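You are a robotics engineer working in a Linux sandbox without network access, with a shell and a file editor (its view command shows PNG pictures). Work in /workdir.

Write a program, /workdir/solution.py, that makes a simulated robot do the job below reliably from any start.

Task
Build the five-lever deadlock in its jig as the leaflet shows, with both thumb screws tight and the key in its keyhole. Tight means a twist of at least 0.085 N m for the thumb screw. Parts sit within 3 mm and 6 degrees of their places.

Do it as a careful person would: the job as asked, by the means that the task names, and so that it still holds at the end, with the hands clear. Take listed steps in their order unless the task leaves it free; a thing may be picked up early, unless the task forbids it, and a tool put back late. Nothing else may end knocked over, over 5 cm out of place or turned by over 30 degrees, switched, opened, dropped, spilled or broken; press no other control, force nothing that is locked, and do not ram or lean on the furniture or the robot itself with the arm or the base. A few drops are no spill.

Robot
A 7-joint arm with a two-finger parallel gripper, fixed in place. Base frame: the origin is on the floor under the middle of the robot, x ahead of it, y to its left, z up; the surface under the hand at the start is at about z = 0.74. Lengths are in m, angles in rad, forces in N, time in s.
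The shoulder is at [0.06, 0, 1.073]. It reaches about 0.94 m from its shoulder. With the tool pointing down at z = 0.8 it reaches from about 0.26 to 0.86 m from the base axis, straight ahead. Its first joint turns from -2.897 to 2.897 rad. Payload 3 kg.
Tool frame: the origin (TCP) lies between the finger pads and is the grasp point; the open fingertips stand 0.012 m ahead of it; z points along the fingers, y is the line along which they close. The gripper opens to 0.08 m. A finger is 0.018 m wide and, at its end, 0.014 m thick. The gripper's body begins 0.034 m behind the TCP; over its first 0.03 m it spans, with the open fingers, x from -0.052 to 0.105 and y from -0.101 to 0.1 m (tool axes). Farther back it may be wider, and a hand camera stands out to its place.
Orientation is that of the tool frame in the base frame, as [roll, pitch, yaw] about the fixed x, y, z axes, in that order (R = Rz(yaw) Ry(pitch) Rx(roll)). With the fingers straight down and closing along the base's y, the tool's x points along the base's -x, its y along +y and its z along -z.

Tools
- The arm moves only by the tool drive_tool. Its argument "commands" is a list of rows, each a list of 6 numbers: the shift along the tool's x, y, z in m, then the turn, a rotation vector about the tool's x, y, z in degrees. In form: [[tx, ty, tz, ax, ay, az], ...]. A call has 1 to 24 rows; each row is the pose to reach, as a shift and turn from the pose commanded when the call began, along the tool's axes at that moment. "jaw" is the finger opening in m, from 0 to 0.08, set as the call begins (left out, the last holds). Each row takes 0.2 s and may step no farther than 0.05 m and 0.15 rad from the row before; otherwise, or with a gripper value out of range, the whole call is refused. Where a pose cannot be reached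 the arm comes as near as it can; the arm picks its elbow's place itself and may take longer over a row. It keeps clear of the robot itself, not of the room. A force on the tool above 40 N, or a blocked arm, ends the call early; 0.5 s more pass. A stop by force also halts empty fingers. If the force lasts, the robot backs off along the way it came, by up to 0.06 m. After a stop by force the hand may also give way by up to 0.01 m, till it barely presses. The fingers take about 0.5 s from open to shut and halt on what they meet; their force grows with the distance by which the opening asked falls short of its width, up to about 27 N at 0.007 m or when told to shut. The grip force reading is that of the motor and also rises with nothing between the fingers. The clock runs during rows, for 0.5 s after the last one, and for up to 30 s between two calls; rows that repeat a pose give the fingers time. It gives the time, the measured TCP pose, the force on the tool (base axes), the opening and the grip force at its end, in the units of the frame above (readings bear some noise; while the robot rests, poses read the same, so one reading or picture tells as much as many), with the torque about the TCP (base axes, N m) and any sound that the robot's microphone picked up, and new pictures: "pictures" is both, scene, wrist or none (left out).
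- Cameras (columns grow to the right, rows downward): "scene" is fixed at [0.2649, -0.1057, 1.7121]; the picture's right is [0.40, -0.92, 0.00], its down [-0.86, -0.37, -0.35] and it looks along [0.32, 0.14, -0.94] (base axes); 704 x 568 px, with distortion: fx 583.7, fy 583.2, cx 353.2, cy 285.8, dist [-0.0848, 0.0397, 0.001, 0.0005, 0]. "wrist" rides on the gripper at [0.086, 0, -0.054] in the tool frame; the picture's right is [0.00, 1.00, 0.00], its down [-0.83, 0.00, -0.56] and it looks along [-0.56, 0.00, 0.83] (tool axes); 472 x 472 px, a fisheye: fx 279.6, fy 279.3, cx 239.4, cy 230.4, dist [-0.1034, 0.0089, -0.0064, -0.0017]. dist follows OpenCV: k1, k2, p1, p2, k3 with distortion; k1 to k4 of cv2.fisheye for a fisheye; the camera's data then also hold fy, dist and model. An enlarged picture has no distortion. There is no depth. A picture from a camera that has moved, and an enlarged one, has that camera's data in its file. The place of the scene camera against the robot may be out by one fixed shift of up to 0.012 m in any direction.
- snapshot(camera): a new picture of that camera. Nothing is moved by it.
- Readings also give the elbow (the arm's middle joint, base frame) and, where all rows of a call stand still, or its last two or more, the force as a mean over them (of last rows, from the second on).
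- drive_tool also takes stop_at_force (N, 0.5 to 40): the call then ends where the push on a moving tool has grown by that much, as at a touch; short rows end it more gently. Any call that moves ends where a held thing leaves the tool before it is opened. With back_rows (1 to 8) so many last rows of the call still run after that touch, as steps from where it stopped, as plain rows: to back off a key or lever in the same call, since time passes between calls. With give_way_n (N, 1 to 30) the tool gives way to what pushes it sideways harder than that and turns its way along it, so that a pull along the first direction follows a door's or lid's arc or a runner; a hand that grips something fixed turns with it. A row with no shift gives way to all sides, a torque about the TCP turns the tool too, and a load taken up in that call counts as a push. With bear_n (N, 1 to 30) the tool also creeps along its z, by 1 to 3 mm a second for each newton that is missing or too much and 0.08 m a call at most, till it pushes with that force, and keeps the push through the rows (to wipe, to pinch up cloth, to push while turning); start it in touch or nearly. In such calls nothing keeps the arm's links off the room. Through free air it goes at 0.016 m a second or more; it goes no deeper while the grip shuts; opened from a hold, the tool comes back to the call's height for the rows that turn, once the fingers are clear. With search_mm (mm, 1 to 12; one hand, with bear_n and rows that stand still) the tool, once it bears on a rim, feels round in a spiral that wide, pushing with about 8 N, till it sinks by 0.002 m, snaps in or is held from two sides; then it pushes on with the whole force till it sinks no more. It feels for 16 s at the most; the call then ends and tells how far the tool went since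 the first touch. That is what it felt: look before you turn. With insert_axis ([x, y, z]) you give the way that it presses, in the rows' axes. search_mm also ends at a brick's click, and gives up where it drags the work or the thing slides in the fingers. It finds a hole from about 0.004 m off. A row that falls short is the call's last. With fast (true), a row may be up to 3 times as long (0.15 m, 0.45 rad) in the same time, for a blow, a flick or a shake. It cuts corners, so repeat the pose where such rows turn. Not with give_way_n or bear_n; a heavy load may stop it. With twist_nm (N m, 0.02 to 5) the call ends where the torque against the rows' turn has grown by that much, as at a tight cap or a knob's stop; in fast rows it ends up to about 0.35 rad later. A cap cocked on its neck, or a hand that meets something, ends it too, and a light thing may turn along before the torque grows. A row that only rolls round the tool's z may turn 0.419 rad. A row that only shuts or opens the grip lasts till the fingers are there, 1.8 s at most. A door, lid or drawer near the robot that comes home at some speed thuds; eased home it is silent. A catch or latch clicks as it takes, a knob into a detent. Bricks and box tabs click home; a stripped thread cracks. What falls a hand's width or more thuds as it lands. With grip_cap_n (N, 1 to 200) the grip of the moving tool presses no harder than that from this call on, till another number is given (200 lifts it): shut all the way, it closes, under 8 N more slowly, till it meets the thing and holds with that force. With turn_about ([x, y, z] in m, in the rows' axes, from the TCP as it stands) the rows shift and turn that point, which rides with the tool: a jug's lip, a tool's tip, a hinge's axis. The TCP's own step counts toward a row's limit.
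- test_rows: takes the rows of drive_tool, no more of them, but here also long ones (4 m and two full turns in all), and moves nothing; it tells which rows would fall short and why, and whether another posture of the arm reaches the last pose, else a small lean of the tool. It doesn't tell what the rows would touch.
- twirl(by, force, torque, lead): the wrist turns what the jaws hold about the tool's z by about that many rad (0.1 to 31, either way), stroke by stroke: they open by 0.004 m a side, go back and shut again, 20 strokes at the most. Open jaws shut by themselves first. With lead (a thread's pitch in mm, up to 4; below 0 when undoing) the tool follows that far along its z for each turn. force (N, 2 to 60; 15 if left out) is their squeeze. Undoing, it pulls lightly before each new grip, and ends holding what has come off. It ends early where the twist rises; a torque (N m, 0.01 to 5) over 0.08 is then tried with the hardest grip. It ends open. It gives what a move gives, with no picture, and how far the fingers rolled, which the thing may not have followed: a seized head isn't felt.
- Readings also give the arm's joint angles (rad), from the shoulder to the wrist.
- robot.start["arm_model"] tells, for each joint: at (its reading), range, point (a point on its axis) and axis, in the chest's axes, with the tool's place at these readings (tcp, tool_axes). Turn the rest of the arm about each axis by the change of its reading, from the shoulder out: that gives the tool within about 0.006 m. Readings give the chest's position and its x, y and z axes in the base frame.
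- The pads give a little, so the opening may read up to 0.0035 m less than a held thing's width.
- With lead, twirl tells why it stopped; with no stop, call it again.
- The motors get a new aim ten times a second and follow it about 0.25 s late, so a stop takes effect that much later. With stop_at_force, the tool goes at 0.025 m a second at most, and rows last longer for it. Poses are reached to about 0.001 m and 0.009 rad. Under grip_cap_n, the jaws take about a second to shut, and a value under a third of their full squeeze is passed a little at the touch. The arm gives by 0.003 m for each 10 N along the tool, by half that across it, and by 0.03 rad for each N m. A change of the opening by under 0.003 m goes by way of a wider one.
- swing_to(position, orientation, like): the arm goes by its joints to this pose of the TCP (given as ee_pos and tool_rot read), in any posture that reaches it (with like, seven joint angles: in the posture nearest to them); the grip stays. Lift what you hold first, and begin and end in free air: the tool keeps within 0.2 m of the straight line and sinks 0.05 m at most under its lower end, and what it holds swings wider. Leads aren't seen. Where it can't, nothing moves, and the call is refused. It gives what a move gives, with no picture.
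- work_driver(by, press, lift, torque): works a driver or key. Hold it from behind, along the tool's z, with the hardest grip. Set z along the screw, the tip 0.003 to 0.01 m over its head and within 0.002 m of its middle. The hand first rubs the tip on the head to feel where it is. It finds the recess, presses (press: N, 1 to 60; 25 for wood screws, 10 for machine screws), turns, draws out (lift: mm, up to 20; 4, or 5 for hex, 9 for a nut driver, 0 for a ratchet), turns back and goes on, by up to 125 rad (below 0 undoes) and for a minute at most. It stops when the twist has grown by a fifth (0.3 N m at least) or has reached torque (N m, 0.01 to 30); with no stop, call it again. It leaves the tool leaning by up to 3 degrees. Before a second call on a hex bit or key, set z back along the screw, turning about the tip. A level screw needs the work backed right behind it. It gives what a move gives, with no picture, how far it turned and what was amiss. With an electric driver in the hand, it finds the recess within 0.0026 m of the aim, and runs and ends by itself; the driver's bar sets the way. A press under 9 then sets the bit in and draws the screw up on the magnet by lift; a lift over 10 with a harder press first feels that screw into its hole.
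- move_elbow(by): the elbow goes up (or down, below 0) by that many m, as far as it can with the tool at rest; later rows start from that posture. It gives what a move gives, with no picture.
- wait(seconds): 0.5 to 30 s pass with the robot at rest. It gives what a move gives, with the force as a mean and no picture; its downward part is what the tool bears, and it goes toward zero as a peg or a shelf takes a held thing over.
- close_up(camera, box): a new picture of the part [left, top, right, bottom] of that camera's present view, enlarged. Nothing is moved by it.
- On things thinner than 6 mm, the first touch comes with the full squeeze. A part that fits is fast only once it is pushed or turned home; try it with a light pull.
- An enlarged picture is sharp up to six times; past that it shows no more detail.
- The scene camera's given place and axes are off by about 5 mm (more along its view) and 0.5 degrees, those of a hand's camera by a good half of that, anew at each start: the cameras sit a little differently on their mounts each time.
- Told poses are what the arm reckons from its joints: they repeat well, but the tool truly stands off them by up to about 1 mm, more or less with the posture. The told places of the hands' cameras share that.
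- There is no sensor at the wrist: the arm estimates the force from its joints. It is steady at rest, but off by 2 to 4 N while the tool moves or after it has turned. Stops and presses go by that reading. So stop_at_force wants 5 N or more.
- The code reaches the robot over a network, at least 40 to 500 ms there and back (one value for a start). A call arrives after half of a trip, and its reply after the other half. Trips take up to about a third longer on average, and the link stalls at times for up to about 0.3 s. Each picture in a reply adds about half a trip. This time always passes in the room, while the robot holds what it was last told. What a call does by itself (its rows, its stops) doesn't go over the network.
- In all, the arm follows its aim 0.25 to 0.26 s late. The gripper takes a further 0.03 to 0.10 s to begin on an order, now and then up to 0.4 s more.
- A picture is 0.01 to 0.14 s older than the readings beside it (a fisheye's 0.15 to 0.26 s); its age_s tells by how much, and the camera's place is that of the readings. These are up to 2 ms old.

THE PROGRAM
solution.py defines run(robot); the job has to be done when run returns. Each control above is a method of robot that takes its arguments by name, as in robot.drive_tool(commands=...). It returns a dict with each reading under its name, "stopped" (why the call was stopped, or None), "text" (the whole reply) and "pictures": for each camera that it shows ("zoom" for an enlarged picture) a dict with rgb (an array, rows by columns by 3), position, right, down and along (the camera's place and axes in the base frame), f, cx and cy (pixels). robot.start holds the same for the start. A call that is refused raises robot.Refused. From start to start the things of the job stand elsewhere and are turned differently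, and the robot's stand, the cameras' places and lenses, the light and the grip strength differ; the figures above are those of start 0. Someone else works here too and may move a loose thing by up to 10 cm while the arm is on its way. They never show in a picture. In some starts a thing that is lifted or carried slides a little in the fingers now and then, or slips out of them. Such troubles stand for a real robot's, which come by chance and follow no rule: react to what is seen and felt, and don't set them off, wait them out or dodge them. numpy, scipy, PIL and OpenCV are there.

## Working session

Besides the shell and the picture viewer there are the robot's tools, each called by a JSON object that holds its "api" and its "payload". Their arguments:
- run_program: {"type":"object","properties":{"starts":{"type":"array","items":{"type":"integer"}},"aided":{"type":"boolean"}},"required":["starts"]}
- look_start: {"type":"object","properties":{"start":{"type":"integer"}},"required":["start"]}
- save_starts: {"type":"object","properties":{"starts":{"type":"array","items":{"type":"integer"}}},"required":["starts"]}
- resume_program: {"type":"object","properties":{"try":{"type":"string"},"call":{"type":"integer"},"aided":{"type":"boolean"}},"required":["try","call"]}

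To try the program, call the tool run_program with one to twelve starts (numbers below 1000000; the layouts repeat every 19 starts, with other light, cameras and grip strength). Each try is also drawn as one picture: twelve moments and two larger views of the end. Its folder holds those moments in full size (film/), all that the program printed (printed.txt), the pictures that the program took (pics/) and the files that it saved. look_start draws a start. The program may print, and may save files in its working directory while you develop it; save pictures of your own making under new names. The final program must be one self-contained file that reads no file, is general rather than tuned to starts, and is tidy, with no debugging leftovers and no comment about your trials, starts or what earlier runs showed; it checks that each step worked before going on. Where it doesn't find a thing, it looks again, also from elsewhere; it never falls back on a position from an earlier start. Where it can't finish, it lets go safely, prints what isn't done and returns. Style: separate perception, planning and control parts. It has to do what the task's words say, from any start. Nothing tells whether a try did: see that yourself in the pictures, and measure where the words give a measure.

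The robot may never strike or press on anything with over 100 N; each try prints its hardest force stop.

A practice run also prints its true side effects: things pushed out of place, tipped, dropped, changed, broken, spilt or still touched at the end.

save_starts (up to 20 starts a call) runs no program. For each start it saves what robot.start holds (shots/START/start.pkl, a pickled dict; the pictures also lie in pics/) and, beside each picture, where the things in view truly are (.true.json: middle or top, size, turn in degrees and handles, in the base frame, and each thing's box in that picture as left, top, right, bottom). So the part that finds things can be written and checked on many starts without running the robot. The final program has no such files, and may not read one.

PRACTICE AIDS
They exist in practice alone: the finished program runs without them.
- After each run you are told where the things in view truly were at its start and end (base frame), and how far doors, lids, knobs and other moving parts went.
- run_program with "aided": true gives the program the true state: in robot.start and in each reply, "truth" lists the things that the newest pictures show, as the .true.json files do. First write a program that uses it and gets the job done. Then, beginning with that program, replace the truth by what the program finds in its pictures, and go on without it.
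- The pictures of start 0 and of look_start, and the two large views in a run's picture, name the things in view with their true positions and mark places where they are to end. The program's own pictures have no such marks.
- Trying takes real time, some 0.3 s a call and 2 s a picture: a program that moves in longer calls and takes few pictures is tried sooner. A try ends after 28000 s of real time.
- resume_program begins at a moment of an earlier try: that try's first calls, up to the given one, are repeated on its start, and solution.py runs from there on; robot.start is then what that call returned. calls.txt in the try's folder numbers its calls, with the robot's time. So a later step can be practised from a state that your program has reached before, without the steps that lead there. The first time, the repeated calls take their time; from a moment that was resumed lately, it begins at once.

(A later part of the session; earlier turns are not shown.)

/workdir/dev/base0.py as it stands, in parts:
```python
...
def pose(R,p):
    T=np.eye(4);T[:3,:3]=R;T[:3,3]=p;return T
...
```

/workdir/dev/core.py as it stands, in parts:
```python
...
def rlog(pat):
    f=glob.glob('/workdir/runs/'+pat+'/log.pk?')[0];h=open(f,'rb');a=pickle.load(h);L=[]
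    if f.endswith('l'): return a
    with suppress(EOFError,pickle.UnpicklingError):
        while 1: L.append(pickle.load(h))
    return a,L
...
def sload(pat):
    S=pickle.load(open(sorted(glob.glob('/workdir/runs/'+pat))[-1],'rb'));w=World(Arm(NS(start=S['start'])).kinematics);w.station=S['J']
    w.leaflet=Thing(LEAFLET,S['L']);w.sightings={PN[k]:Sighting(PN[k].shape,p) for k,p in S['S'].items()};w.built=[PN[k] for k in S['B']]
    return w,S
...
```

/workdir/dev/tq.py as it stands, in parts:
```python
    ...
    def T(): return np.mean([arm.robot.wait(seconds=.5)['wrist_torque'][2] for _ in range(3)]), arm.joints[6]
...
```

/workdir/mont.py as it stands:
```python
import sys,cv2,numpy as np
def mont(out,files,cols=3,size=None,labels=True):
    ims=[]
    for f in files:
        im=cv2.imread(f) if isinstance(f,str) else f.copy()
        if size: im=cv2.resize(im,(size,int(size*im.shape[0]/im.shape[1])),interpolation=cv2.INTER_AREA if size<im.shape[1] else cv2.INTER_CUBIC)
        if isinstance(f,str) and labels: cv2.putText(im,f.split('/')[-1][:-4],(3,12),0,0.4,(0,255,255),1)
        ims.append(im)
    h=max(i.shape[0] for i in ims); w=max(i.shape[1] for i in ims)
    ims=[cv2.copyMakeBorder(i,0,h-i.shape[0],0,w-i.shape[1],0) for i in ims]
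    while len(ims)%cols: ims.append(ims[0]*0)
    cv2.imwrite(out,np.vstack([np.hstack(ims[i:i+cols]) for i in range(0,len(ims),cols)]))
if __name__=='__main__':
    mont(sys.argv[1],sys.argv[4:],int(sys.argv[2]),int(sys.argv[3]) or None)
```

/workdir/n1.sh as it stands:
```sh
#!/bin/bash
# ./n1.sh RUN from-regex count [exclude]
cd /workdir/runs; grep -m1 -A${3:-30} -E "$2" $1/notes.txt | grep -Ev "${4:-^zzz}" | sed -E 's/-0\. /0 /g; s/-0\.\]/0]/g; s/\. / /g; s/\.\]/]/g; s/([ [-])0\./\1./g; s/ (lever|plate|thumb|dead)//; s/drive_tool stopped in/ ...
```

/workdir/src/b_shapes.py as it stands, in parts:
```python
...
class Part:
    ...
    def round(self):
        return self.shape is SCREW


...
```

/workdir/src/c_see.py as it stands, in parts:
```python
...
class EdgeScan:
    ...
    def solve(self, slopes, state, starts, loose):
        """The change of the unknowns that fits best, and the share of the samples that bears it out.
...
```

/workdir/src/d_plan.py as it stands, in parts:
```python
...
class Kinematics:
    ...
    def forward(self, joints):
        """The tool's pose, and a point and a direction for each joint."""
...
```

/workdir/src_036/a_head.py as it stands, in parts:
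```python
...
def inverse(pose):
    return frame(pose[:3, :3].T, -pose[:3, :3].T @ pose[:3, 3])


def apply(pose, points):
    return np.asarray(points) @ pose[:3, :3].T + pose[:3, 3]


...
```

```bash
cd /workdir && cat src/b_shapes.py
```

```text
# =============================================================================
# Shapes
# =============================================================================

ALONG_X = frame([[0, 0, 1], [1, 0, 0], [0, 1, 0]])    # outline in (y, z), drawn out along x
ALONG_Y = frame([[1, 0, 0], [0, 0, -1], [0, 1, 0]])   # outline in (x, z), drawn out along -y

# Places in the case, whose origin is the middle of its underside.
WALL_TOP, FLOOR_TOP, PIN_TOP = 21.0, 2.5, 26.0
PIVOT, DOWEL, KEYHOLE = (-26.0, 6.0), (41.0, 22.5), (0.0, -17.5)
SCREW_HOLES = (-41.0, 22.0), (41.0, -21.0)
TAIL_THICKNESS, LEVER_THICKNESS = 3.0, 2.4


def walls(half_length):
    """The outline of the walls of case or keep, with the bolt's gap toward +x."""
    inner = half_length - 2.5
    return np.array([(half_length, 16.7), *rectangle(-half_length, half_length, -30, 30, 2.6),
                     (half_length, -4.7), (inner, -4.7), *rectangle(-inner, inner, -27.5, 27.5)[::-1],
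                     (inner, 16.7)])


def pin(x, y, diameter, foot, top, point):
    return rod(x, y, diameter, foot, top - 3.1, "steel"), rod(x, y, diameter, top - 3.1, top, "steel", top=point)


def lever(colour, belly, depth, neck):
    """belly: half lengths of the cut in the lever's side; neck: where the gate's two pockets join."""
    cut = [(26 - belly[0], -12), (26 - belly[1], 0.65 * depth - 12), (26, depth - 12),
           (26 + belly[1], 0.65 * depth - 12), (26 + belly[0], -12)]
    spring = [(29.2, 12), (49.05, 14.95), (48.9, 16.2), (22, 12.45), (22, 12)]
    outline = [(50, 12), *spring, *LEVER_NOSE, *cut, (50, -12)]
    gate = [(25, -2.75), (30.5, -2.75), (30.5, neck - 1.95), (35.25, neck - 1.95), (35.25, -2.75), (40.75, -2.75),
            (40.75, 5.15), (35.25, 5.15), (35.25, neck + 1.95), (30.5, neck + 1.95), (30.5, 5.15), (25, 5.15)]
    return Shape(Prism(outline, 0, LEVER_THICKNESS, "brass", [circle(0, 0, 6.35), gate]),
                 Prism(rectangle(5.5, 20, -10, 10, 2.2), LEVER_THICKNESS, LEVER_THICKNESS + 0.1, colour),
                 spacing=0.7)


LEVER_NOSE = [(6, 12), *circle(0, 0, 16, 12)[4:9], (6, -12)]
LEVERS = {"red": lever("red", (7.85, 5.3), 2.7, 1.02), "white": lever("white", (4.0, 1.6), 0.8, -0.4),
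          "blue": lever("blue", (10.85, 6.2), 4.45, 2.4), "black": lever("black", (6.2, 4.6), 1.8, 0.31),
          "green": lever("green", (9.3, 5.8), 3.5, 1.68)}
SPACER = Shape(Prism([(50, 12), *LEVER_NOSE, (50, -12)], 0, LEVER_THICKNESS, "steel",
                     [circle(0, 0, 6.4), circle(38, 0, 5.4)]), spacing=0.7)
CASE = Shape(Prism(rectangle(-50, 50, -30, 30, 2.6), 0, FLOOR_TOP, "black", [circle(*KEYHOLE, 7.2)]),
             Prism(walls(50), FLOOR_TOP, WALL_TOP, "black"),
             *[rod(x, y, 10, FLOOR_TOP, 20.8, "black", bore=5.4) for x, y in SCREW_HOLES],
             *pin(*PIVOT, 5.6, FLOOR_TOP, PIN_TOP, 3), *pin(*DOWEL, 5.6, FLOOR_TOP, PIN_TOP, 3))
KEEP = Shape(Prism(rectangle(-11, 11, -30, 30, 2.6), 0, FLOOR_TOP, "black"),
             Prism(walls(11) * (-1, 1), FLOOR_TOP, WALL_TOP, "black"))
BOLT = Shape(Prism([(15, 10), *rectangle(-50, 50, -10, 10, 1.5)[3:9], (-21.5, -10), (-20, -6), (-12, -6),
                    (-10.4, -10), (15, -10)], 0, TAIL_THICKNESS, "brass", [rectangle(-45.25, -34, -3.25, 3.25)]),
             block(15, 50, -10, 10, 0, 15.5, "brass"), *pin(-4, 0, 4, TAIL_THICKNESS, 17.6, 2))
COVER = Shape(Prism(rectangle(-50, 50, -30, 30, 2.5), 0, 2, "steel",
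                    [*[circle(x, y, 5.8) for x, y in SCREW_HOLES], circle(*PIVOT, 6.4), circle(*DOWEL, 6.4),
                     [*np.roll(circle(*KEYHOLE, 7), 4, 0)[:21], (-1.9, -26.9), (1.9, -26.9)]]))
SCREW = Shape(rod(0, 0, 3.3, 0, 0.9, "brass", top=5), rod(0, 0, 5, 0.9, 11, "brass"),
              rod(0, 0, 14, 11, 21, "brass"), spacing=0.5)
KEY = Shape(rod(0, 0, 6, 0, 48, "chrome"), rod(0, 0, 8.8, 25, 27.6, "chrome"),
            block(-1.4, 1.4, -8.5, 0, 2.3, 18.3, "chrome"),
            Prism(circle(0, 60, 26, 32), -2, 2, "chrome", [circle(0, 60, 13)], pose=ALONG_X), spacing=0.7)
LOOKALIKES = {*LEVERS.values()}, {CASE, KEEP}

# The work station. Its origin is where the case sits in the jig; x points to the keep, y to the leaflet.
BENCH_HEIGHT = 740.0
BENCH_TOP, TRAY_TOP, RAIL_TOP, REST_TOP = -10.0, -2.0, 5.0, 8.0
TRAY_SPANS, TRAY_FRONT, REST_HALF_WIDTH = ((-247.5, -84.5), (113.0, 276.0)), -86.0, 5.35
KEY_HOLDER = (239.0, 130.0)
SCREW_HOLDERS = (143.7, 127.0), (185.7, 127.0)
LEVER_RESTS = list(product((155.6, 231.6), (-42, 20, 82)))
RAILS = [block(*bounds, 0, RAIL_TOP) for bounds in ((-54, 82, 31, 34), (-54, 82, -34, -31), (-54, -51, -31, 31),
                                                    (79, 82, -31, 31), (51, 55, -31, -7), (51, 55, 19, 31))]
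JIG = Shape(block(-68.7, 96.7, -51.8, 51.8, BENCH_TOP, 0, "slate"), block(-17.07, 45.07, 38.4, 47.5, 0.3, 0.4, "white"),
            *[rod(x, y, 7.1, 0, 0.3, "steel") for x in (-62.1, 90.1) for y in (-45, 45)], *RAILS)
TRAYS = Shape(*[block(*span, TRAY_FRONT, 150, BENCH_TOP, TRAY_TOP, "wood") for span in TRAY_SPANS],
              block(-221.5, -146, 88.5, 117.5, TRAY_TOP, REST_TOP, "black"),
              *[block(x - 20, x + 20, y - REST_HALF_WIDTH, y + REST_HALF_WIDTH, TRAY_TOP, REST_TOP, "black")
                for x, y in LEVER_RESTS],
              *[rod(x, y, 13, TRAY_TOP, 9.6, "black", bore=6) for x, y in SCREW_HOLDERS],
              Prism(rectangle(230, 248, 115, 139), TRAY_TOP, 18, "black", [rectangle(235, 243, 120, 134)]),
              spacing=3)
STATION = Shape(*JIG.prisms[:2], *TRAYS.prisms[:2], spacing=3)
BENCH = Shape(block(-800, 800, -350, 500, -90, BENCH_TOP))
FURNITURE = BENCH, JIG, TRAYS
TENT = np.array([(0, 0), (192, 0), (150, 262)])
LEAFLET = Shape(Prism(TENT, -210, 210, "paper", pose=ALONG_X), spacing=8)
NEIGHBOURS = Shape(block(-600, -284, -62, 105, BENCH_TOP, 0), block(-600, -305, -45, 70, 0, 35),
                   block(-420, -355, 45, 67, 0, 66),
                   block(308, 600, -225, -65, BENCH_TOP, 18), block(390, 600, -225, -65, 0, 43),
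                   Prism(TENT + (190, BENCH_TOP), -750, -310, "plain", pose=ALONG_X),
                   Prism(TENT + (28, BENCH_TOP), 340.5, 750, "plain", pose=ALONG_X))

# The hand, in the tool frame.
FINGERTIP, PAD_HALF_WIDTH = 12.0, 8.8
PALM = Shape(Prism([(-20, -36), (20, -36), (32, -95), (32, -130), (-32, -130), (-32, -95)], -101, 101, "plain",
                   pose=ALONG_Y))
HAND = Shape(*PALM.prisms, block(-52, -20, -17, 17, -80, -34), block(66, 105, -15, 15, -80, -37),
             block(20, 80, -6, 6, -102, -62), rod(0, 0, 92, -180, -100, "plain"), rod(0, 0, 116, -320, -180, "plain"),
             spacing=3)
WRIST = Shape(rod(0, 0, 120, -60, 60, "plain"), spacing=6)
OPEN_PADS = Shape(*[block(-8.77, 8.77, *sorted((side * inner, side * outer)), top, end, material) for side in (1, -1)
                    for inner, outer, top, end, material in ((41, 42, -5.9, 9.45, "plain"),
                                                             (42, 49.8, -5.9, 9.45, "black"),
                                                             (48.5, 54.5, -7, -5.9, "plain"))], spacing=0.3)


@lru_cache(maxsize=16)
def fingers(gap):
    pad = np.array([(0, FINGERTIP), (14.5, FINGERTIP), (14.5, -6), (0, -6)])
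    shank = np.array([(8, 1), (14.5, 1), (27, -20), (27, -36), (14, -36)])
    return Shape(*[Prism((profile + (gap / 2, 0)) * (side, 1), -half, half, "plain", pose=ALONG_X)
                   for profile, half in ((pad, PAD_HALF_WIDTH), (shank, 10)) for side in (1, -1)], spacing=0.8)


@dataclass(eq=False)
class Pinch:
    """A way to hold a part: the pads close along axis on point, and their tips reach depth below it.

    tilts turn the hand about that axis, skews put one finger lower than the other.
    Only a final pinch leaves room to put the part in the lock. On straight edges a pad's corner is hold enough.
    """

    point: tuple
    axis: np.ndarray
    width: float
    depth: float
    tilts: tuple = (0,)
    skews: tuple = (0,)
    final: bool = True
    straight: bool = False


@dataclass(eq=False)
class Part:
    """A part of the lock. attitudes are the ways it usually lies about, tumbles those after a fall.

    seat is its pose in the built lock. It meets its guides by entry above that, and may be let go by fall above it.
    """

    name: str
    shape: Shape
    seat: np.ndarray
    entry: float
    fall: float
    attitudes: list
    tumbles: list
    pinches: list

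    @property
    def round(self):
        return self.shape is SCREW


def turns(axis, *degrees):
    return [turn(axis, d) for d in degrees]


def tilts(most, step):
    return tuple(range(-most, most + 1, step))


def plate(name, shape, layer):
    height = FLOOR_TOP + TAIL_THICKNESS + layer * LEVER_THICKNESS
    return Part(
        name, shape, shift(*PIVOT, height), PIN_TOP - height, PIN_TOP - 1.4 - height,
        turns(EX, 0, 35, -35), turns(EY, 30, -30) + turns(EX, 75, -75, *[180] * (shape is not SPACER)),
        [*[Pinch((x, 0, 1.2), EY, 24, depth, tilts(24, 4)) for depth in (2.7, 1.5) for x in (13, 10)],
         *[Pinch((21, 0, 1.2), EX, 58, depth, ANY_TILT, final=False) for depth in (7, 5, 3, 1.5)],
         *[Pinch((21, y / 2, 1.2), unit((58, y, 0)), 59.2, depth, ANY_TILT, final=False)
           for depth in (4, 1.5) for y in (-12, 12)],
         *[Pinch((21, y, 1.2), turn(EZ, yaw)[:3, 0], 58.4, depth, tilts(180, 15), final=False)
           for depth in (4, 1.5) for side in (1, -1)
           for y, yaw in side * np.array([(5, 0), (1, 12), (4.5, 25), (7, 23), (3, 31)])],
         *[Pinch((10, 0, 1.2), EY, 24, depth, ANY_TILT, final=False) for depth in (7, 5, 1.5)],
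         *[Pinch((x, 0, 1.2), EY, 24, 1.5, tilts(40, 5), tilts(30, 5), False) for x in (13, 42)],
         Pinch((21, 0, 1.2), EX, 58, 1.5, tilts(40, 5), tilts(15, 3), False),
         *[Pinch((x, 0, 1.2), EY, 24, 1.7, tuple(range(150, 211, 3)), final=False, straight=True) for x in (12, 44)]])


ANY_TILT = tilts(180, 5)
UPRIGHT = turns(EX, 0)
LOCK_CASE = Part(
    "lock case", CASE, shift(), RAIL_TOP, 2, UPRIGHT, turns(EX, 25, -25),
    [Pinch((x, 0, 15), EY, 60, 7, tilts(30, 10)) for x in (0, 18, -18)])
BOLT_KEEP = Part(
    "bolt keep", KEEP, shift(67), RAIL_TOP, 2, UPRIGHT, turns(EY, 45, -45, 90, -90, 180),
    [Pinch((0, 0, 15), EY, 60, 7, tilts(30, 10)), Pinch((0, 0, 10.5), EY, 60, 5, ANY_TILT, final=False),
     Pinch((0, -17, 15), EX, 22, 7, tilts(30, 10), final=False)])
DEAD_BOLT = Part(
    "dead bolt", BOLT, shift(16, PIVOT[1], FLOOR_TOP), PIN_TOP - FLOOR_TOP, 12.5,
    turns(EX, 0, 35, -35), turns(EX, 90, -90, 180),
    [Pinch((39.5, 0, 13), EY, 20, 3, tilts(10, 5)),
     *[Pinch((x, 0, 8), axis, width, 2, tilts(180, 10), tilts(20, 10), False)
       for axis, width in ((EY, 20), (EZ, 15.5)) for x in (24, 40)],
     *[Pinch((-4, 0, 11), axis[:3, 0], 4, 4, tilts(40, 10), final=False) for axis in turns(EZ, *range(0, 180, 15))]])
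STACK = [plate(f"{colour} lever", shape, layer) for layer, (colour, shape) in enumerate(LEVERS.items())]
SPACER_PLATE = plate("spacer plate", SPACER, len(STACK))
COVER_PLATE = Part(
    "cover plate", COVER, shift(z=WALL_TOP), PIN_TOP - WALL_TOP, 3.4, UPRIGHT, turns(EX, 25, -25),
    [*[Pinch((x, 0, 1), EY, 60, depth, tilts(15, 5)) for depth in (2.6, 3.2, 1.3) for x in (0, 12, -12)],
     *[Pinch((x, 0, 1), EY, 60, depth, tilts(45, 5), tilts(8, 2), False)
       for x in (0, 20, -20, 40, -40) for depth in (4.5, 3, 1.3)]])
THUMB_SCREWS = [Part(
    f"thumb screw {k + 1}", SCREW, shift(*hole, WALL_TOP - 9), 11, 8.5, turns(EX, 0, 90, 180), [],
    [Pinch((0, 0, 17), EY, 14, 5), *[Pinch((0, 0, 18.5), EY, 14, depth, ANY_TILT) for depth in (6.3, 5, 4)],
     Pinch((0, 0, 14), EY, 14, 5, ANY_TILT, final=False)])
    for k, hole in enumerate(SCREW_HOLES)]
LEVER_KEY = Part(
    "key", KEY, shift(*KEYHOLE), WALL_TOP + 2, 3, UPRIGHT, turns(EY, 90, -90),
    [Pinch((0, 0, 64), EX, 4, 8, tilts(20, 5)), *[Pinch((0, 0, 60), EY, 26, depth, ANY_TILT) for depth in (5, 3)]])

LEAFLET_ORDER = [LOCK_CASE, BOLT_KEEP, DEAD_BOLT, *STACK, SPACER_PLATE, COVER_PLATE, *THUMB_SCREWS, LEVER_KEY]
EASIEST_TO_SEE_FIRST = [LOCK_CASE, COVER_PLATE, *STACK[::2], *STACK[1::2], DEAD_BOLT, SPACER_PLATE, BOLT_KEEP,
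                        *THUMB_SCREWS, LEVER_KEY]
```

```bash
cd /workdir && ./n1.sh 037_start114 "^17[3-9] " 45; echo; ./n1.sh 037_start130 "^20[5-9] " 32
```

```text
173 c672 PLAN screw 2 to [41 -21 12] p0 cost5 o14 f0.7 t0/0 y29/30
174 c674 hover screw 2 e0.00 f0.00 d[0 0 0][0 0 0]
175 c674 MISHAP the screw 2 is no longer where it was
176 c679 inspect screw 2 e0.00 f0.00 [80.5 -606.3 -750.5] y89.9 t0.0
177 c683 around screw 2 e0.66 f0.84 [-27 -118.2 -3.1] y104.0 t90.6
178 c687 inspect screw 2 e0.67 f0.95 [-27.4 -118.1 -3.5] y103.3 t90.4
179 c687 PLAN screw 2 to [41 -21 12] p2 cost26 o14 f8.0 t20/70 y103/150
180 c690 hover screw 2 e0.69 f0.95 d[-.8 -.1 .3][-.1 0 -.3]
181 c701 gripped err[-.5 .2 0][-.2 .1 -.1] F[1.9 -1.8 .9] gap 13.5
182 c702 gripped err[-.5 .2 0][-.2 .1 -.1] F[2 -1.9 .9] gap 12.9
183 c705 in hand screw 2 e0.69 f1.00 d[-.3 -.5 -.5][0 -1.1 0]
184 c707 STOPPED  row 10: the force on the tool passed its limit at 40 N (the F[-3.8, -1.8, 1.5]
185 c707 MISHAP stopped in row 10: the force on the tool passed its limit at 40 N (the readings are from after the stop)
186 c726 inspect screw 2 e0.70 f0.93 [-26.8 -117.3 -3.3] y101.7 t90.0
187 c726 PLAN screw 2 to [41 -21 12] p2 cost33 o14 f8.0 t20/70 y103/150
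188 c728 hover screw 2 e0.69 f0.93 d[-.6 -.3 .2][0 0 -.1]
189 c739 gripped err[-.1 .2 -.1][-.3 -.1 0] F[1.5 -.5 1.8] gap 13.5
190 c740 gripped err[-.1 .2 -.1][-.3 -.1 0] F[1.5 -.4 1.9] gap 12.9
191 c743 in hand screw 2 e0.70 f0.98 d[-.3 -.4 -.6][0 -1.3 0]
192 c745 STOPPED  row 10: the force on the tool passed its limit at 40 N (the F[-3.5, -.9, .6]
193 c745 MISHAP stopped in row 10: the force on the tool passed its limit at 40 N (the readings are from after the stop)
194 c765 inspect screw 2 e0.72 f0.99 [-26.6 -116.8 -3.9] y103.6 t90.1
195 c765 PLAN screw 2 to [41 -21 12] p2 cost42 o14 f8.0 t20/70 y104/150
196 c768 hover screw 2 e0.68 f0.98 d[-1.1 .2 .4][.1 0 .2]
197 c778 gripped err[.1 .2 0][-.2 .1 -.1] F[2.5 -1 1.9] gap 13.5
198 c779 gripped err[.1 .2 0][-.2 .1 -.1] F[2.4 -1.1 2.1] gap 12.9
199 c782 in hand screw 2 e0.71 f1.00 d[-.5 -.2 -.8][0 -1.2 0]
200 c784 STOPPED  row 9: the arm was blocked (forearm on something outside); F[-4.2, -1.6, 1.2]
201 c784 MISHAP stopped in row 9: the arm was blocked (forearm on something outside)
202 c803 inspect screw 2 e0.71 f0.93 [-25.5 -116.1 -3.5] y103.4 t90.0
203 c803 PLAN screw 2 to [41 -21 12] p2 cost49 o14 f8.0 t20/70 y103/150
204 c806 hover screw 2 e0.69 f0.96 d[-1 -.2 .3][0 0 -.1]
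205 c816 gripped err[.1 .4 -.2][-.1 .2 0] F[1.1 -1.6 1.7] gap 13.5
206 c817 gripped err[.1 .4 -.2][-.1 .2 0] F[1.3 -1.4 1.9] gap 12.9
207 c820 in hand screw 2 e0.70 f1.00 d[-.5 -.7 -.8][0 -1.3 0]
208 c822 STOPPED  row 10: the arm was blocked (forearm on something outside); F[-3.8, -1.3, .6]
209 c822 MISHAP stopped in row 10: the arm was blocked (forearm on something outside)
210 c842 inspect screw 2 e0.69 f0.94 [-24.6 -115.9 -3.6] y-78.7 t89.9
211 c842 PLAN screw 2 to [41 -21 12] p1 cost57 o14 f8.3 t25/65 y104/-110
212 c844 hover screw 2 e0.66 f0.90 d[-.9 0 .4][-.3 0 -.7]
213 c855 gripped err[-.1 .1 -.3][.3 -.1 .1] F[1.8 -2 1.4] gap 13.5
214 c856 gripped err[-.1 .1 -.3][.3 -.1 .1] F[1.8 -2.2 1.6] gap 12.9
215 c859 in hand screw 2 e0.90 f1.00 d[-.8 -.4 3.4][-.1 7.9 -.1]
216 c863 in hand screw 2 e0.90 f1.00 d[0 .1 0][-.1 0 0]
217 c864 base e0.87 f0.95 d[-.8 -.8 -.3][-.6 0 .3]
218 c873 above err[-.4 -.1 12][.2 0 .1] F[-.7 2.5 -1.8] gap 12.9

205 c798 gripped err[0 .1 .1][0 .1 0] F[-.6 .8 -.2] gap 13.0
206 c801 in hand screw 2 e0.84 f0.99 d[0 -.7 -.4][.1 -1 -.3]
207 c817 inspect screw 2 e0.74 f0.96 [-7.8 -92.8 -3.1] y28.1 t90.6
208 c817 PLAN screw 2 to [41 -21 12] p2 cost25 o14 f8.2 t21/70 y49/150
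209 c820 hover screw 2 e0.70 f0.93 d[-.3 0 .1][0 0 .1]
210 c830 gripped err[-.2 .2 -.4][.1 0 .2] F[-2.1 .8 -1.4] gap 13.4
211 c831 gripped err[-.2 .2 -.4][.1 0 .2] F[-2.1 .6 -1.3] gap 13.0
212 c834 in hand screw 2 e0.67 f0.97 d[-.4 -.8 -.6][0 -.8 -.2]
213 c836 STOPPED  row 16: the arm was blocked now the F[.0, .9, 3.5]
214 c836 MISHAP stopped in row 16: the arm was blocked
215 c854 inspect screw 2 e0.72 f0.95 [-7.4 -92.5 -3.2] y-118.1 t90.7
216 c854 PLAN screw 2 to [41 -21 12] p2 cost33 o14 f8.2 t21/70 y49/150
217 c857 hover screw 2 e0.69 f0.96 d[-.3 .5 .1][-.1 0 -.3]
218 c867 gripped err[-.4 -.1 .1][.1 0 .2] F[0 1.1 -.6] gap 13.4
219 c868 gripped err[-.5 -.1 0][.1 0 .2] F[-.4 1.2 -.2] gap 13.0
220 c871 in hand screw 2 e0.65 f0.89 d[0 -.3 -.1][0 -1.1 -.2]
221 c873 STOPPED  row 17: the force on the tool passed its limit at 40 N (the F[1.4, -1.2, 4.4]
222 c873 MISHAP stopped in row 17: the force on the tool passed its limit at 40 N (the readings are from after the stop)
223 c891 inspect screw 2 e0.74 f0.96 [-6.9 -92.4 -3.1] y-107.8 t90.7
224 c891 PLAN screw 2 to [41 -21 12] p2 cost41 o14 f8.2 t21/70 y49/150
225 c894 hover screw 2 e0.70 f0.96 d[-.5 .1 .2][0 0 .1]
226 c904 gripped err[-.6 0 -.1][-.3 -.2 .2] F[-.7 -.1 -.5] gap 13.4
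227 c905 gripped err[-.6 0 -.1][-.3 -.2 .2] F[-.6 -.2 -.6] gap 13.0
228 c908 in hand screw 2 e0.66 f0.94 d[-.2 -.3 -.3][0 -.5 -.1]
229 c910 STOPPED  row 17: the arm was blocked (forearm on something outside); F[-.5, .3, 3.1]
230 c910 MISHAP stopped in row 17: the arm was blocked (forearm on something outside)
231 c926 inspect screw 2 e0.74 f0.95 [-5.4 -92.2 -3.2] y-119.3 t90.7
232 c926 PLAN screw 2 to [41 -21 12] p2 cost49 o14 f8.2 t21/70 y49/150
233 c929 hover screw 2 e0.70 f0.97 d[-.3 .2 .1][0 0 -.1]
234 c939 gripped err[-.1 -.4 0][.1 -.1 0] F[-1.7 -.3 .6] gap 13.4
235 c940 gripped err[-.1 -.4 -.1][.1 -.1 0] F[-1.9 .2 .4] gap 13.0
236 c943 in hand screw 2 e0.65 f0.98 d[-.2 -.2 -.4][0 -.5 -.1]
237 c946 in hand screw 2 e0.70 f0.96 d[.2 -.1 .2][0 -.1 .1]
```

```bash
cd /workdir && cat dev/hooks.py; cat dev/calls.py; python dev/calls.py 037_start114 705 709; python dev/calls.py 037_start130 834 838; ls runs/037_start114 runs/037_start114/film | head -40 | tr '\n' ' '
```

```text
# ---- dev hooks
import pickle, traceback, time, resource
np.set_printoptions(precision=1, suppress=True, linewidth=200)
_N = [0]; _LOG = []
def overlay(v,things,k=1.0,txt='',others=(),gam=.75):
    im=cv2.resize((255*(np.clip(v.rgb[...,::-1],0,255)/255.)**gam).astype('u1'),None,fx=k,fy=k,interpolation=cv2.INTER_CUBIC if k>1 else cv2.INTER_AREA)
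    for t in things:
        e=t.shape.edges_seen_from(apply(inverse(t.pose),v.eye),300)
        if not len(e): continue
        ok=v.shows(apply(t.pose,e.lifted),others)
        for p,o in zip(v.project(apply(t.pose,e.point)),ok):
            if abs(p).max()<5e3: cv2.circle(im,tuple(np.round(((p+.5)*k-.5)*16).astype(int).tolist()),11,(0,255,0) if o else (0,0,255),-1,cv2.LINE_AA,4)
    cv2.putText(im,txt,(3,18),0,.7,(0,255,255),2);return im
def NOTE(txt, found=None, views=(), job=None, ref=None, axes=None):
    _N[0] += 1; job = job or _JOB[0]; arm = job.arm
    J = job.world.station if job.world.station is not None else np.eye(4)
    s = f"{_N[0]} c{len(_LOG)} {txt}"
    def rel(a, b, ax):
        d = step_between(a, b); return f"{d[:3] @ ax[:3,:3]}{np.degrees(d[3:]) @ ax[:3,:3]}"
    if found is not None:
        L = inverse(J) @ found.pose
        s += f" e{found.edges:.2f} f{found.faces:.2f} " + (f"{L[:3,3]} y{heading(L[:3,0]):.1f} t{found.tilt:.1f}" if ref is None else "d" + rel(ref, found.pose, axes))
    elif ref is not None:
        s += f" err{rel(ref, arm.pose, J)} F{arm.force @ J[:3,:3]} gap {arm.gap:.1f}"
    open('notes.txt', 'a').write(' '.join(s.split()).replace('[ ','[').replace(' ]',']') + '\n')
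    for k, v in enumerate(views):
        cv2.imwrite(f'n{_N[0]:03d}_{k}.jpg', overlay(v, [found] if found is not None else [], 1, f"{_N[0]} {txt}"))
def _keep(e):
    _LOG.append(0)
    with open('log.pk2', 'ab') as f: pickle.dump(e, f)
class _Rec:
    def __init__(s, r): s._r = r; s.start = r.start; s.Refused = r.Refused; s.t = 0
    def __getattr__(s, n):
        f = getattr(s._r, n)
        def g(**kw):
            try: r = f(**kw)
            except s.Refused as e:
                _keep((n, kw, str(e))); NOTE(f'REFUSED {n} {e}'); raise
            _keep((n, kw, r)); s.t = r.get('time', s.t)
            if r.get('stopped') and 'asked for' not in r['stopped']: NOTE(f"STOPPED {n} {r['stopped'][:140 if n=='twirl' else 70]} F{r.get('contact_force')}")
            for k in r:
                if 'sound' in k or 'hear' in k: NOTE(f"SOUND {k} {r[k]}")
            return r
        return g
_JOB = [None]; _init = Job.__init__
def _i(self, robot): _JOB[0] = self; _init(self, robot)
Job.__init__ = _i
_run = run
def run(robot):
    r = _Rec(robot); t = time.process_time(); pickle.dump(robot.start, open('log.pk2', 'wb'))
    try: _run(r)
    except Exception: print(traceback.format_exc()[-500:])
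    print(f'sim {r.t:.0f} s, cpu {time.process_time()-t:.0f} s, {len(_LOG)} calls, {resource.getrusage(0).ru_maxrss//1024} MB')
_plan = Job.plan
def _p(self, part, *a):
    w = self.world
    pickle.dump((w.station, w.leaflet.pose, {p.name: s.pose for p, s in w.sightings.items()}, [p.name for p in w.built], part.name, {k: v for k, v in self.arm.robot.start.items() if k != 'pictures'}), open(f'w{_N[0]:03d}.pkl', 'wb'))
    r = _plan(self, part, *a); tr = r[-1] if isinstance(r, tuple) else r
    NOTE(f"PLAN {describe(tr, w)}")
    return r
def describe(tr, w):
    if isinstance(tr, Push): return f"push {tr.part.name} {apply(inverse(w.station),tr.path[0][:3,3]).round()} to {apply(inverse(w.station),tr.path[-1][:3,3]).round()} t{angle(tr.path[0][:3,2],-EZ):.0f} y{tool_yaw(tr.path[0])-w.facing:.0f}"
    return f"{tr.part.name} to {apply(inverse(w.station),tr.goal[:3,3]).round()} p{tr.part.pinches.index(tr.pinch)} cost{tr.cost:.0f} o{tr.opening-tr.pinch.width:.0f} f{tr.fall:.1f} t{angle((tr.source@tr.grip)[:3,2],-EZ):.0f}/{angle((tr.goal@tr.grip)[:3,2],-EZ):.0f} y{tool_yaw(tr.source@tr.grip)-w.facing:.0f}/{tool_yaw(tr.goal@tr.grip)-w.facing:.0f} {[b.name for b in tr.blockers] or ''}"
Job.plan = _p

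_mount = Job.mount
def _m(self, part):
    w, c, a = self.world, self.cameras, self.arm
    lens = {k: {**v, 'rgb': v['rgb'].shape} for k, v in c.lenses.items()}
    pickle.dump(dict(J=w.station, L=w.leaflet.pose, S={p.name: s.pose for p, s in w.sightings.items()}, B=[p.name for p in w.built], cam=(c.mount, None, c.bench_colour), lens=lens, arm=(None, a.aim), start={k: v for k, v in a.robot.start.items() if k not in ('pictures', 'truth')}), open(f's{LEAFLET_ORDER.index(part):02d}_{len(_LOG)}.pkl', 'wb'))
    return _mount(self, part)
Job.mount = _m
from core import *
run=sys.argv[1];st,L=rlog(run);J=sload(run+'/s00*')[0].station
np.set_printoptions(precision=1)
for k in range(int(sys.argv[2]),int(sys.argv[3])):
    n,kw,r=L[k]
    if isinstance(r,str) or 'commands' not in kw: print(k,n);continue
    print(k,len(kw['commands']),kw.get('jaw') and round(kw['jaw']*1e3,1),apply(inverse(J),1e3*np.array(r['ee_pos'])),'F',np.array(r['contact_force'])@J[:3,:3],'g',round(1e3*r['finger_gap'],1),r['grip_force'],(r['stopped'] or '')[:30])
705 20 None [ 24.1 -50.3  92.7] F [ 1.7 -3.   1.1] g 12.9 26.1 
706 11 None [ 36.6 -28.3  66. ] F [ 1.8 -3.8  1.5] g 12.9 26.6 stopped in row 10: the force o
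707 20 None [  1.  -92.9  81.1] F [ 2.4 -2.1  1.3] g 12.9 26.5 
708 10 None [ -10.4 -114.5   25.4] F [ 1.6 -1.5  1.7] g 12.9 26.0 
834 20 None [ 24.8 -58.2 114.7] F [-0.8 -1.   1.7] g 13.0 24.4 
835 16 None [ 37.8 -29.2  51.1] F [-0.6  0.6  3.5] g 13.0 23.2 stopped in row 16: the arm was
836 20 None [ 18.1 -75.  109.6] F [1.1 0.1 0.7] g 13.0 24.1 
837 16 None [   5.2 -104.7   25.8] F [0.1 1.3 0.7] g 13.0 24.0 
runs/037_start114: calls.txt film film.png log.pk2 n001_0.jpg n001_1.jpg n001_2.jpg n001_3.jpg n003_0.jpg n004_0.jpg n004_1.jpg n005_0.jpg n006_0.jpg n006_1.jpg n007_0.jpg n008_0.jpg n008_1.jpg n009_0.jpg n010_0.jpg n010_1.jpg n011_0.jpg n011_1.jpg n012_0.jpg n012_1.jpg n013_0.jpg n013_1.jpg n014_0.jpg n014_1.jpg n015_0.jpg n015_1.jpg n017_0.jpg n020_0.jpg n021_0.jpg n022_0.jpg n025_0.jpg n026_0.jpg n026_1.jpg n028_0.jpg n028_1.jpg 
```

```bash
cd /workdir && cat dev/core.py; grep -h "PLAN thumb screw" runs/03[3-7]*/notes.txt | grep -E "12\.?\]" | sed -E 's/.* (p[0-9]) cost([0-9]+) .* (t[0-9]+\/[0-9]+) y-?[0-9]+\/(-?[0-9]+)/\3 y\4/' | sort | uniq -c | sort -rn | head -40
```

```text
import os;os.environ['OMP_NUM_THREADS']=os.environ['OPENBLAS_NUM_THREADS']='1'
import glob,pickle,sys,time
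for _f in sorted(glob.glob('/workdir/src/*.py')): exec(compile(open(_f).read(),_f,'exec'))
sys.path.insert(0,'/workdir')
from mont import mont
np.set_printoptions(precision=2,suppress=True,linewidth=200)
def overlay(v,things,k=1.0,txt='',others=(),gam=.75):
    im=cv2.resize((255*(np.clip(v.rgb[...,::-1],0,255)/255.)**gam).astype('u1'),None,fx=k,fy=k,interpolation=cv2.INTER_CUBIC if k>1 else cv2.INTER_AREA)
    for t in things:
        e=t.shape.edges_seen_from(apply(inverse(t.pose),v.eye),500)
        if not len(e): continue
        ok=v.shows(apply(t.pose,e.lifted),others)
        for p,o in zip(v.project(apply(t.pose,e.point)),ok):
            if abs(p).max()<5e3: cv2.circle(im,tuple(np.round(((p+.5)*k-.5)*16).astype(int).tolist()),11,(0,255,0) if o else (0,0,255),-1,cv2.LINE_AA,4)
    cv2.putText(im,txt,(3,14),0,.5,(0,255,255),1);return im
def load(i): return pickle.load(open(f'/workdir/data/{i}.pkl','rb'))
def mm(T): T=T.copy();T[:3,3]*=1e3;return T
def show(T): return f"{T[:3,3].round(1)} yaw {heading(T[:3,0]):.1f} tilt {angle(T[:3,2],EZ):.1f}"
SH={'lock case':CASE,'bolt keep':KEEP,'dead bolt':BOLT,'cover plate':COVER,'thumb screw':SCREW,'spacer plate':SPACER,'lever key':KEY,**{c+' lever':s for c,s in LEVERS.items()}}
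def views_of(i,D=None):
    D=D or load(i);J,dX=pickle.load(open('/workdir/dev/cal.pkl','rb'))[i];out={};bc=bench_colour(D['log'][2]['pic']['rgb'])
    for e in D['log']:
        if e['cam']=='wrist':
            T=camera_pose(e['pic'])@inverse(mm(D['X']))
            out.setdefault(e['name'],[]).append(View(e['pic'],camera_pose(e['pic'])@dX,bc,T,hand=[Thing(fingers(round(e['gap']*1e3)),T),Thing(PALM,T)]))
    return D,J,out
def undist(p):
    K=np.array([[p['f'],0,p['cx']],[0,p['fy'],p['cy']],[0,0,1]]);K2=K.copy();K2[1,1]=p['f'];q=dict(p);q['rgb']=cv2.undistort(p['rgb'],K,np.array(p['dist']),None,K2);return q
from types import SimpleNamespace as NS
exec((lambda s:s[s.index('def describe'):s.index('Job.plan = _p')])(open('/workdir/dev/hooks.py').read()))
PN={p.name:p for p in LEAFLET_ORDER}
def wload(pat):
    J,L,S,B,n,st=pickle.load(open(sorted(glob.glob('/workdir/runs/'+pat))[-1],'rb'))
    w=World(Arm(NS(start=st)).kinematics);w.station=J;w.leaflet=Thing(LEAFLET,L);w.sightings={PN[k]:Sighting(PN[k].shape,p) for k,p in S.items()};w.built=[PN[k] for k in B]
    return w,PN[n]
def rlog(pat):
    f=glob.glob('/workdir/runs/'+pat+'/log.pk?')[0];h=open(f,'rb');a=pickle.load(h);L=[]
    if f.endswith('l'): return a
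    with suppress(EOFError,pickle.UnpicklingError):
        while 1: L.append(pickle.load(h))
    return a,L
def why(w,part,goals=None,final=True,n=8):
    P=TransferPlanner(w,part,w.sightings[part].pose);names=['neigh/own','leaf','bench','jig','trays','leaf2']+[p.name for p in w.sightings if p is not part]
    f=lambda r:'IK' if r[0]==-np.inf else {names[k]:round(float(r[k]),1) for k in np.flatnonzero(r<1.5)}
    for t in sorted(P._candidates(goals or [w.seat(part)],final),key=lambda t:t.cost)[:n]:
        o,r=P._pick_room(t.source@t.grip,t.pinch.width);ok=P._assess(t,part.fall if final else 12,final);t.fall=(part.fall if final else 12) if t.fall is None else t.fall
        print('  ',ok,describe(t,w),f(r),f(w.room(raised(t.goal@t.grip,t.fall),t.release_gap,P.things)))
def sload(pat):
    S=pickle.load(open(sorted(glob.glob('/workdir/runs/'+pat))[-1],'rb'));w=World(Arm(NS(start=S['start'])).kinematics);w.station=S['J']
    w.leaflet=Thing(LEAFLET,S['L']);w.sightings={PN[k]:Sighting(PN[k].shape,p) for k,p in S['S'].items()};w.built=[PN[k] for k in S['B']]
    return w,S
@lru_cache(2)
def _rl(run): return rlog(run)[1],sload(run+'/s00*.pkl')[1],{int(l.split()[0]):int(l.split()[1][1:]) for l in open(glob.glob('/workdir/runs/'+run+'/notes.txt')[0])}
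def nviews(run,note,count=1):
    "the last views taken before that note"
    L,S,N=_rl(run);out=[];gap=80
    for n,kw,r in L[:N[note]]:
        if isinstance(r,str): continue
        gap=r.get('finger_gap',gap/1e3)*1e3
        if 'ee_pos' in r: T=frame(Rotation.from_euler('xyz',r['tool_rot']).as_matrix(),1000*np.array(r['ee_pos']))
        if n=='close_up' and kw['camera']=='wrist': out.append((r['pictures']['zoom'],gap,T))
    V=[]
    for p,g,T in out[-count:]:
        V.append(View(p,T@S['cam'][0],S['cam'][2],T,(Thing(fingers(round(g)),T),Thing(PALM,T))))
    return V
     38 t0/0 y30
      8 t0/0 y10
      7 t45/45 y170
      5 t20/70 y150
      4 t21/70 y150
      2 t45/45 y30
      2 t30/60 y110
      2 t25/65 y110
      2 t0/0 y29
      1 t9/5 y30
      1 t5/5 y30
      1 t46/45 y30
      1 t45/45 y29
      1 t26/65 y110
      1 t25/65 y-70
      1 t25/65 y-110
      1 t25/25 y30
      1 t21/70 y149
      1 t20/20 y30
      1 t15/75 y170
      1 t15/15 y30
      1 t15/15 y10
      1 t0/0 y50
      1 t0/0 y49
```

```bash
cd /workdir/dev && cat > fa.py <<'X'
from core import *
for run,ks in (('037_start114',(706,744,783,821)),('037_start130',(835,872,909))):
    st,L=rlog(run);w,S=sload(run+'/s00*');J=w.station
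    print(run,'J',J[:3,3].round(),round(w.facing), 'leaflet',apply(inverse(J),w.leaflet.pose[:3,3]).round())
    for k in ks:
        n,kw,r=L[k];q=np.array(r['joint angles']);T,P,A=w.kinematics.forward(q)
        print(k,q,'ideal',w.kinematics.solve(T));print('   tcp',apply(inverse(J),T[:3,3]).round(),'z',(T[:3,2]@J[:3,:3]).round(2),'x',(T[:3,0]@J[:3,:3]).round(2),'pts',[tuple(p) for p in apply(inverse(J),P[3:]).round().astype(int).tolist()], 'axes',(A[4:]@J[:3,:3]).round(2).tolist())
    print(r['text'][:400])
    del L
print(st['arm_model'])
X
python fa.py; cat ../runs/037_start114/printed.txt | tail -5
```

```text
037_start114 J [606.  82. 751.] 0 leaflet [ 91. 213. -10.]
706 [ 1.61  1.52 -0.97  2.54  0.51 -0.46 -1.75] ideal [ 0.31  0.46  0.    2.46 -2.24  1.1  -0.18]
   tcp [ 37. -28.  66.] z [ 0.47  0.82 -0.32] x [0.16 0.27 0.95] pts [(-240, -492, 291), (12, -246, 116), (12, -246, 116), (-10, -110, 98)] axes [[0.79, 0.5, -0.36], [-0.32, -0.18, -0.93], [0.47, 0.82, -0.32]]
744 [ 1.62  1.54 -0.97  2.54  0.48 -0.44 -1.71] ideal [ 0.31  0.47  0.    2.45 -2.24  1.1  -0.18]
   tcp [ 37. -29.  61.] z [ 0.48  0.82 -0.32] x [0.16 0.27 0.95] pts [(-240, -495, 286), (12, -246, 116), (12, -246, 116), (-11, -111, 93)] axes [[0.79, 0.51, -0.35], [-0.28, -0.2, -0.94], [0.48, 0.82, -0.32]]
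783 [ 1.61  1.52 -0.97  2.54  0.49 -0.45 -1.74] ideal [ 0.3   0.47  0.    2.45 -2.24  1.09 -0.18]
   tcp [ 37. -29.  62.] z [ 0.47  0.82 -0.33] x [0.16 0.28 0.95] pts [(-240, -492, 291), (12, -246, 116), (12, -246, 116), (-11, -110, 95)] axes [[0.79, 0.5, -0.36], [-0.31, -0.19, -0.93], [0.47, 0.82, -0.33]]
821 [ 1.62  1.54 -0.97  2.54  0.47 -0.44 -1.69] ideal [ 0.31  0.48  0.    2.45 -2.24  1.1  -0.17]
   tcp [ 38. -28.  60.] z [ 0.48  0.82 -0.32] x [0.17 0.27 0.95] pts [(-239, -495, 284), (12, -245, 116), (12, -245, 116), (-10, -110, 92)] axes [[0.79, 0.51, -0.34], [-0.27, -0.21, -0.94], [0.48, 0.82, -0.32]]
time: 1477.7
ee_pos: [0.5776, 0.0439, 0.8104]
tool_rot: [-3.122, -1.242, -0.548]
contact_force: [-3.8, -1.3, 0.6]
mean force: [-2.59, 0.0, -1.49]
wrist_torque: [0.45, -0.36, 0.07]
finger_gap: 0.0129
grip_force: 25.6
joint angles: [1.625, 1.545, -0.972, 2.536, 0.466, -0.44, -1.689]
elbow: [0.1109, 0.32, 1.035]
joints allow a turn about the tool's z of: [4.363, -2.618]
the forearm leant on something
037_start130 J [407. 522. 750.] 45 leaflet [-13. 227. -10.]
835 [ 2.35  1.62 -1.07  2.31  0.31 -0.28 -1.59] ideal [ 1.12  0.61  0.    2.2  -2.16  1.04 -0.29]
   tcp [ 38. -29.  51.] z [ 0.47  0.82 -0.33] x [0.16 0.28 0.95] pts [(-190, -541, 268), (16, -243, 117), (16, -243, 117), (-9, -111, 83)] axes [[0.69, 0.65, -0.32], [-0.18, -0.27, -0.95], [0.47, 0.82, -0.33]]
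872 [ 2.35  1.62 -1.07  2.31  0.31 -0.28 -1.59] ideal [ 1.12  0.61  0.    2.2  -2.16  1.04 -0.29]
   tcp [ 38. -30.  50.] z [ 0.47  0.82 -0.33] x [0.16 0.28 0.94] pts [(-190, -541, 269), (16, -244, 116), (16, -244, 116), (-9, -111, 83)] axes [[0.69, 0.65, -0.32], [-0.18, -0.27, -0.94], [0.47, 0.82, -0.33]]
909 [ 2.36  1.62 -1.08  2.31  0.3  -0.27 -1.58] ideal [ 1.12  0.61  0.    2.19 -2.15  1.04 -0.3 ]
   tcp [ 37. -29.  50.] z [ 0.48  0.82 -0.33] x [0.16 0.28 0.94] pts [(-190, -542, 268), (14, -242, 117), (14, -242, 117), (-11, -110, 83)] axes [[0.69, 0.65, -0.32], [-0.17, -0.28, -0.95], [0.48, 0.82, -0.33]]
time: 1575.7
ee_pos: [0.4133, 0.4742, 0.7996]
tool_rot: [3.126, -1.239, 0.272]
contact_force: [-0.5, 0.3, 3.1]
mean force: [0.31, 0.0, 2.66]
wrist_torque: [-0.54, 0.06, 0.42]
finger_gap: 0.013
grip_force: 24.0
joint angles: [2.356, 1.621, -1.077, 2.307, 0.302, -0.269, -1.585]
elbow: [-0.1099, 0.273, 1.0179]
joints allow a turn about the tool's z of: [4.887, -2.967]
the forearm leant on something, 
{'at': [0.26826, -0.50405, 0.00279, 2.77315, 0.00105, 0.87109, 0.26948], 'range': [[-2.86234, 2.86234], [-1.72788, 1.72788], [-2.86234, 2.86234], [0.10472, 3.03687], [-2.86234, 2.86234], [-0.57596, 3.12414], [-3.64774, 2.07694]], 'point': [[0.06, 0.0, 0.0], [0.06, 0.0, 0.0], [-0.0872, -0.0405, 0.2767], [-0.0176, -0.0211, 0.3165], [0.317, 0.0715, 0.1329], [0.317, 0.0715, 0.1329], [0.402, 0.095, 0.026]], 'axis': [[0.0, 0.0, 1.0], [-0.265, 0.9642, 0.0], [-0.4657, -0.128, 0.8756], [-0.2674, 0.9636, -0.0014], [0.7383, 0.204, -0.6429], [-0.2668, 0.9638, -0.0006], [0.0015, -0.0002, -1.0]], 'slides': [False, False, False, False, False, False, False], 'tcp': [0.4021, 0.095, -0.074], 'tool_axes': [[-1.0, -0.0006, -0.0015], [-0.0006, 1.0, -0.0002], [0.0015, -0.0002, -1.0]]}
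The lock is built.
sim 2045 s, cpu 273 s, 1113 calls, 378 MB
```

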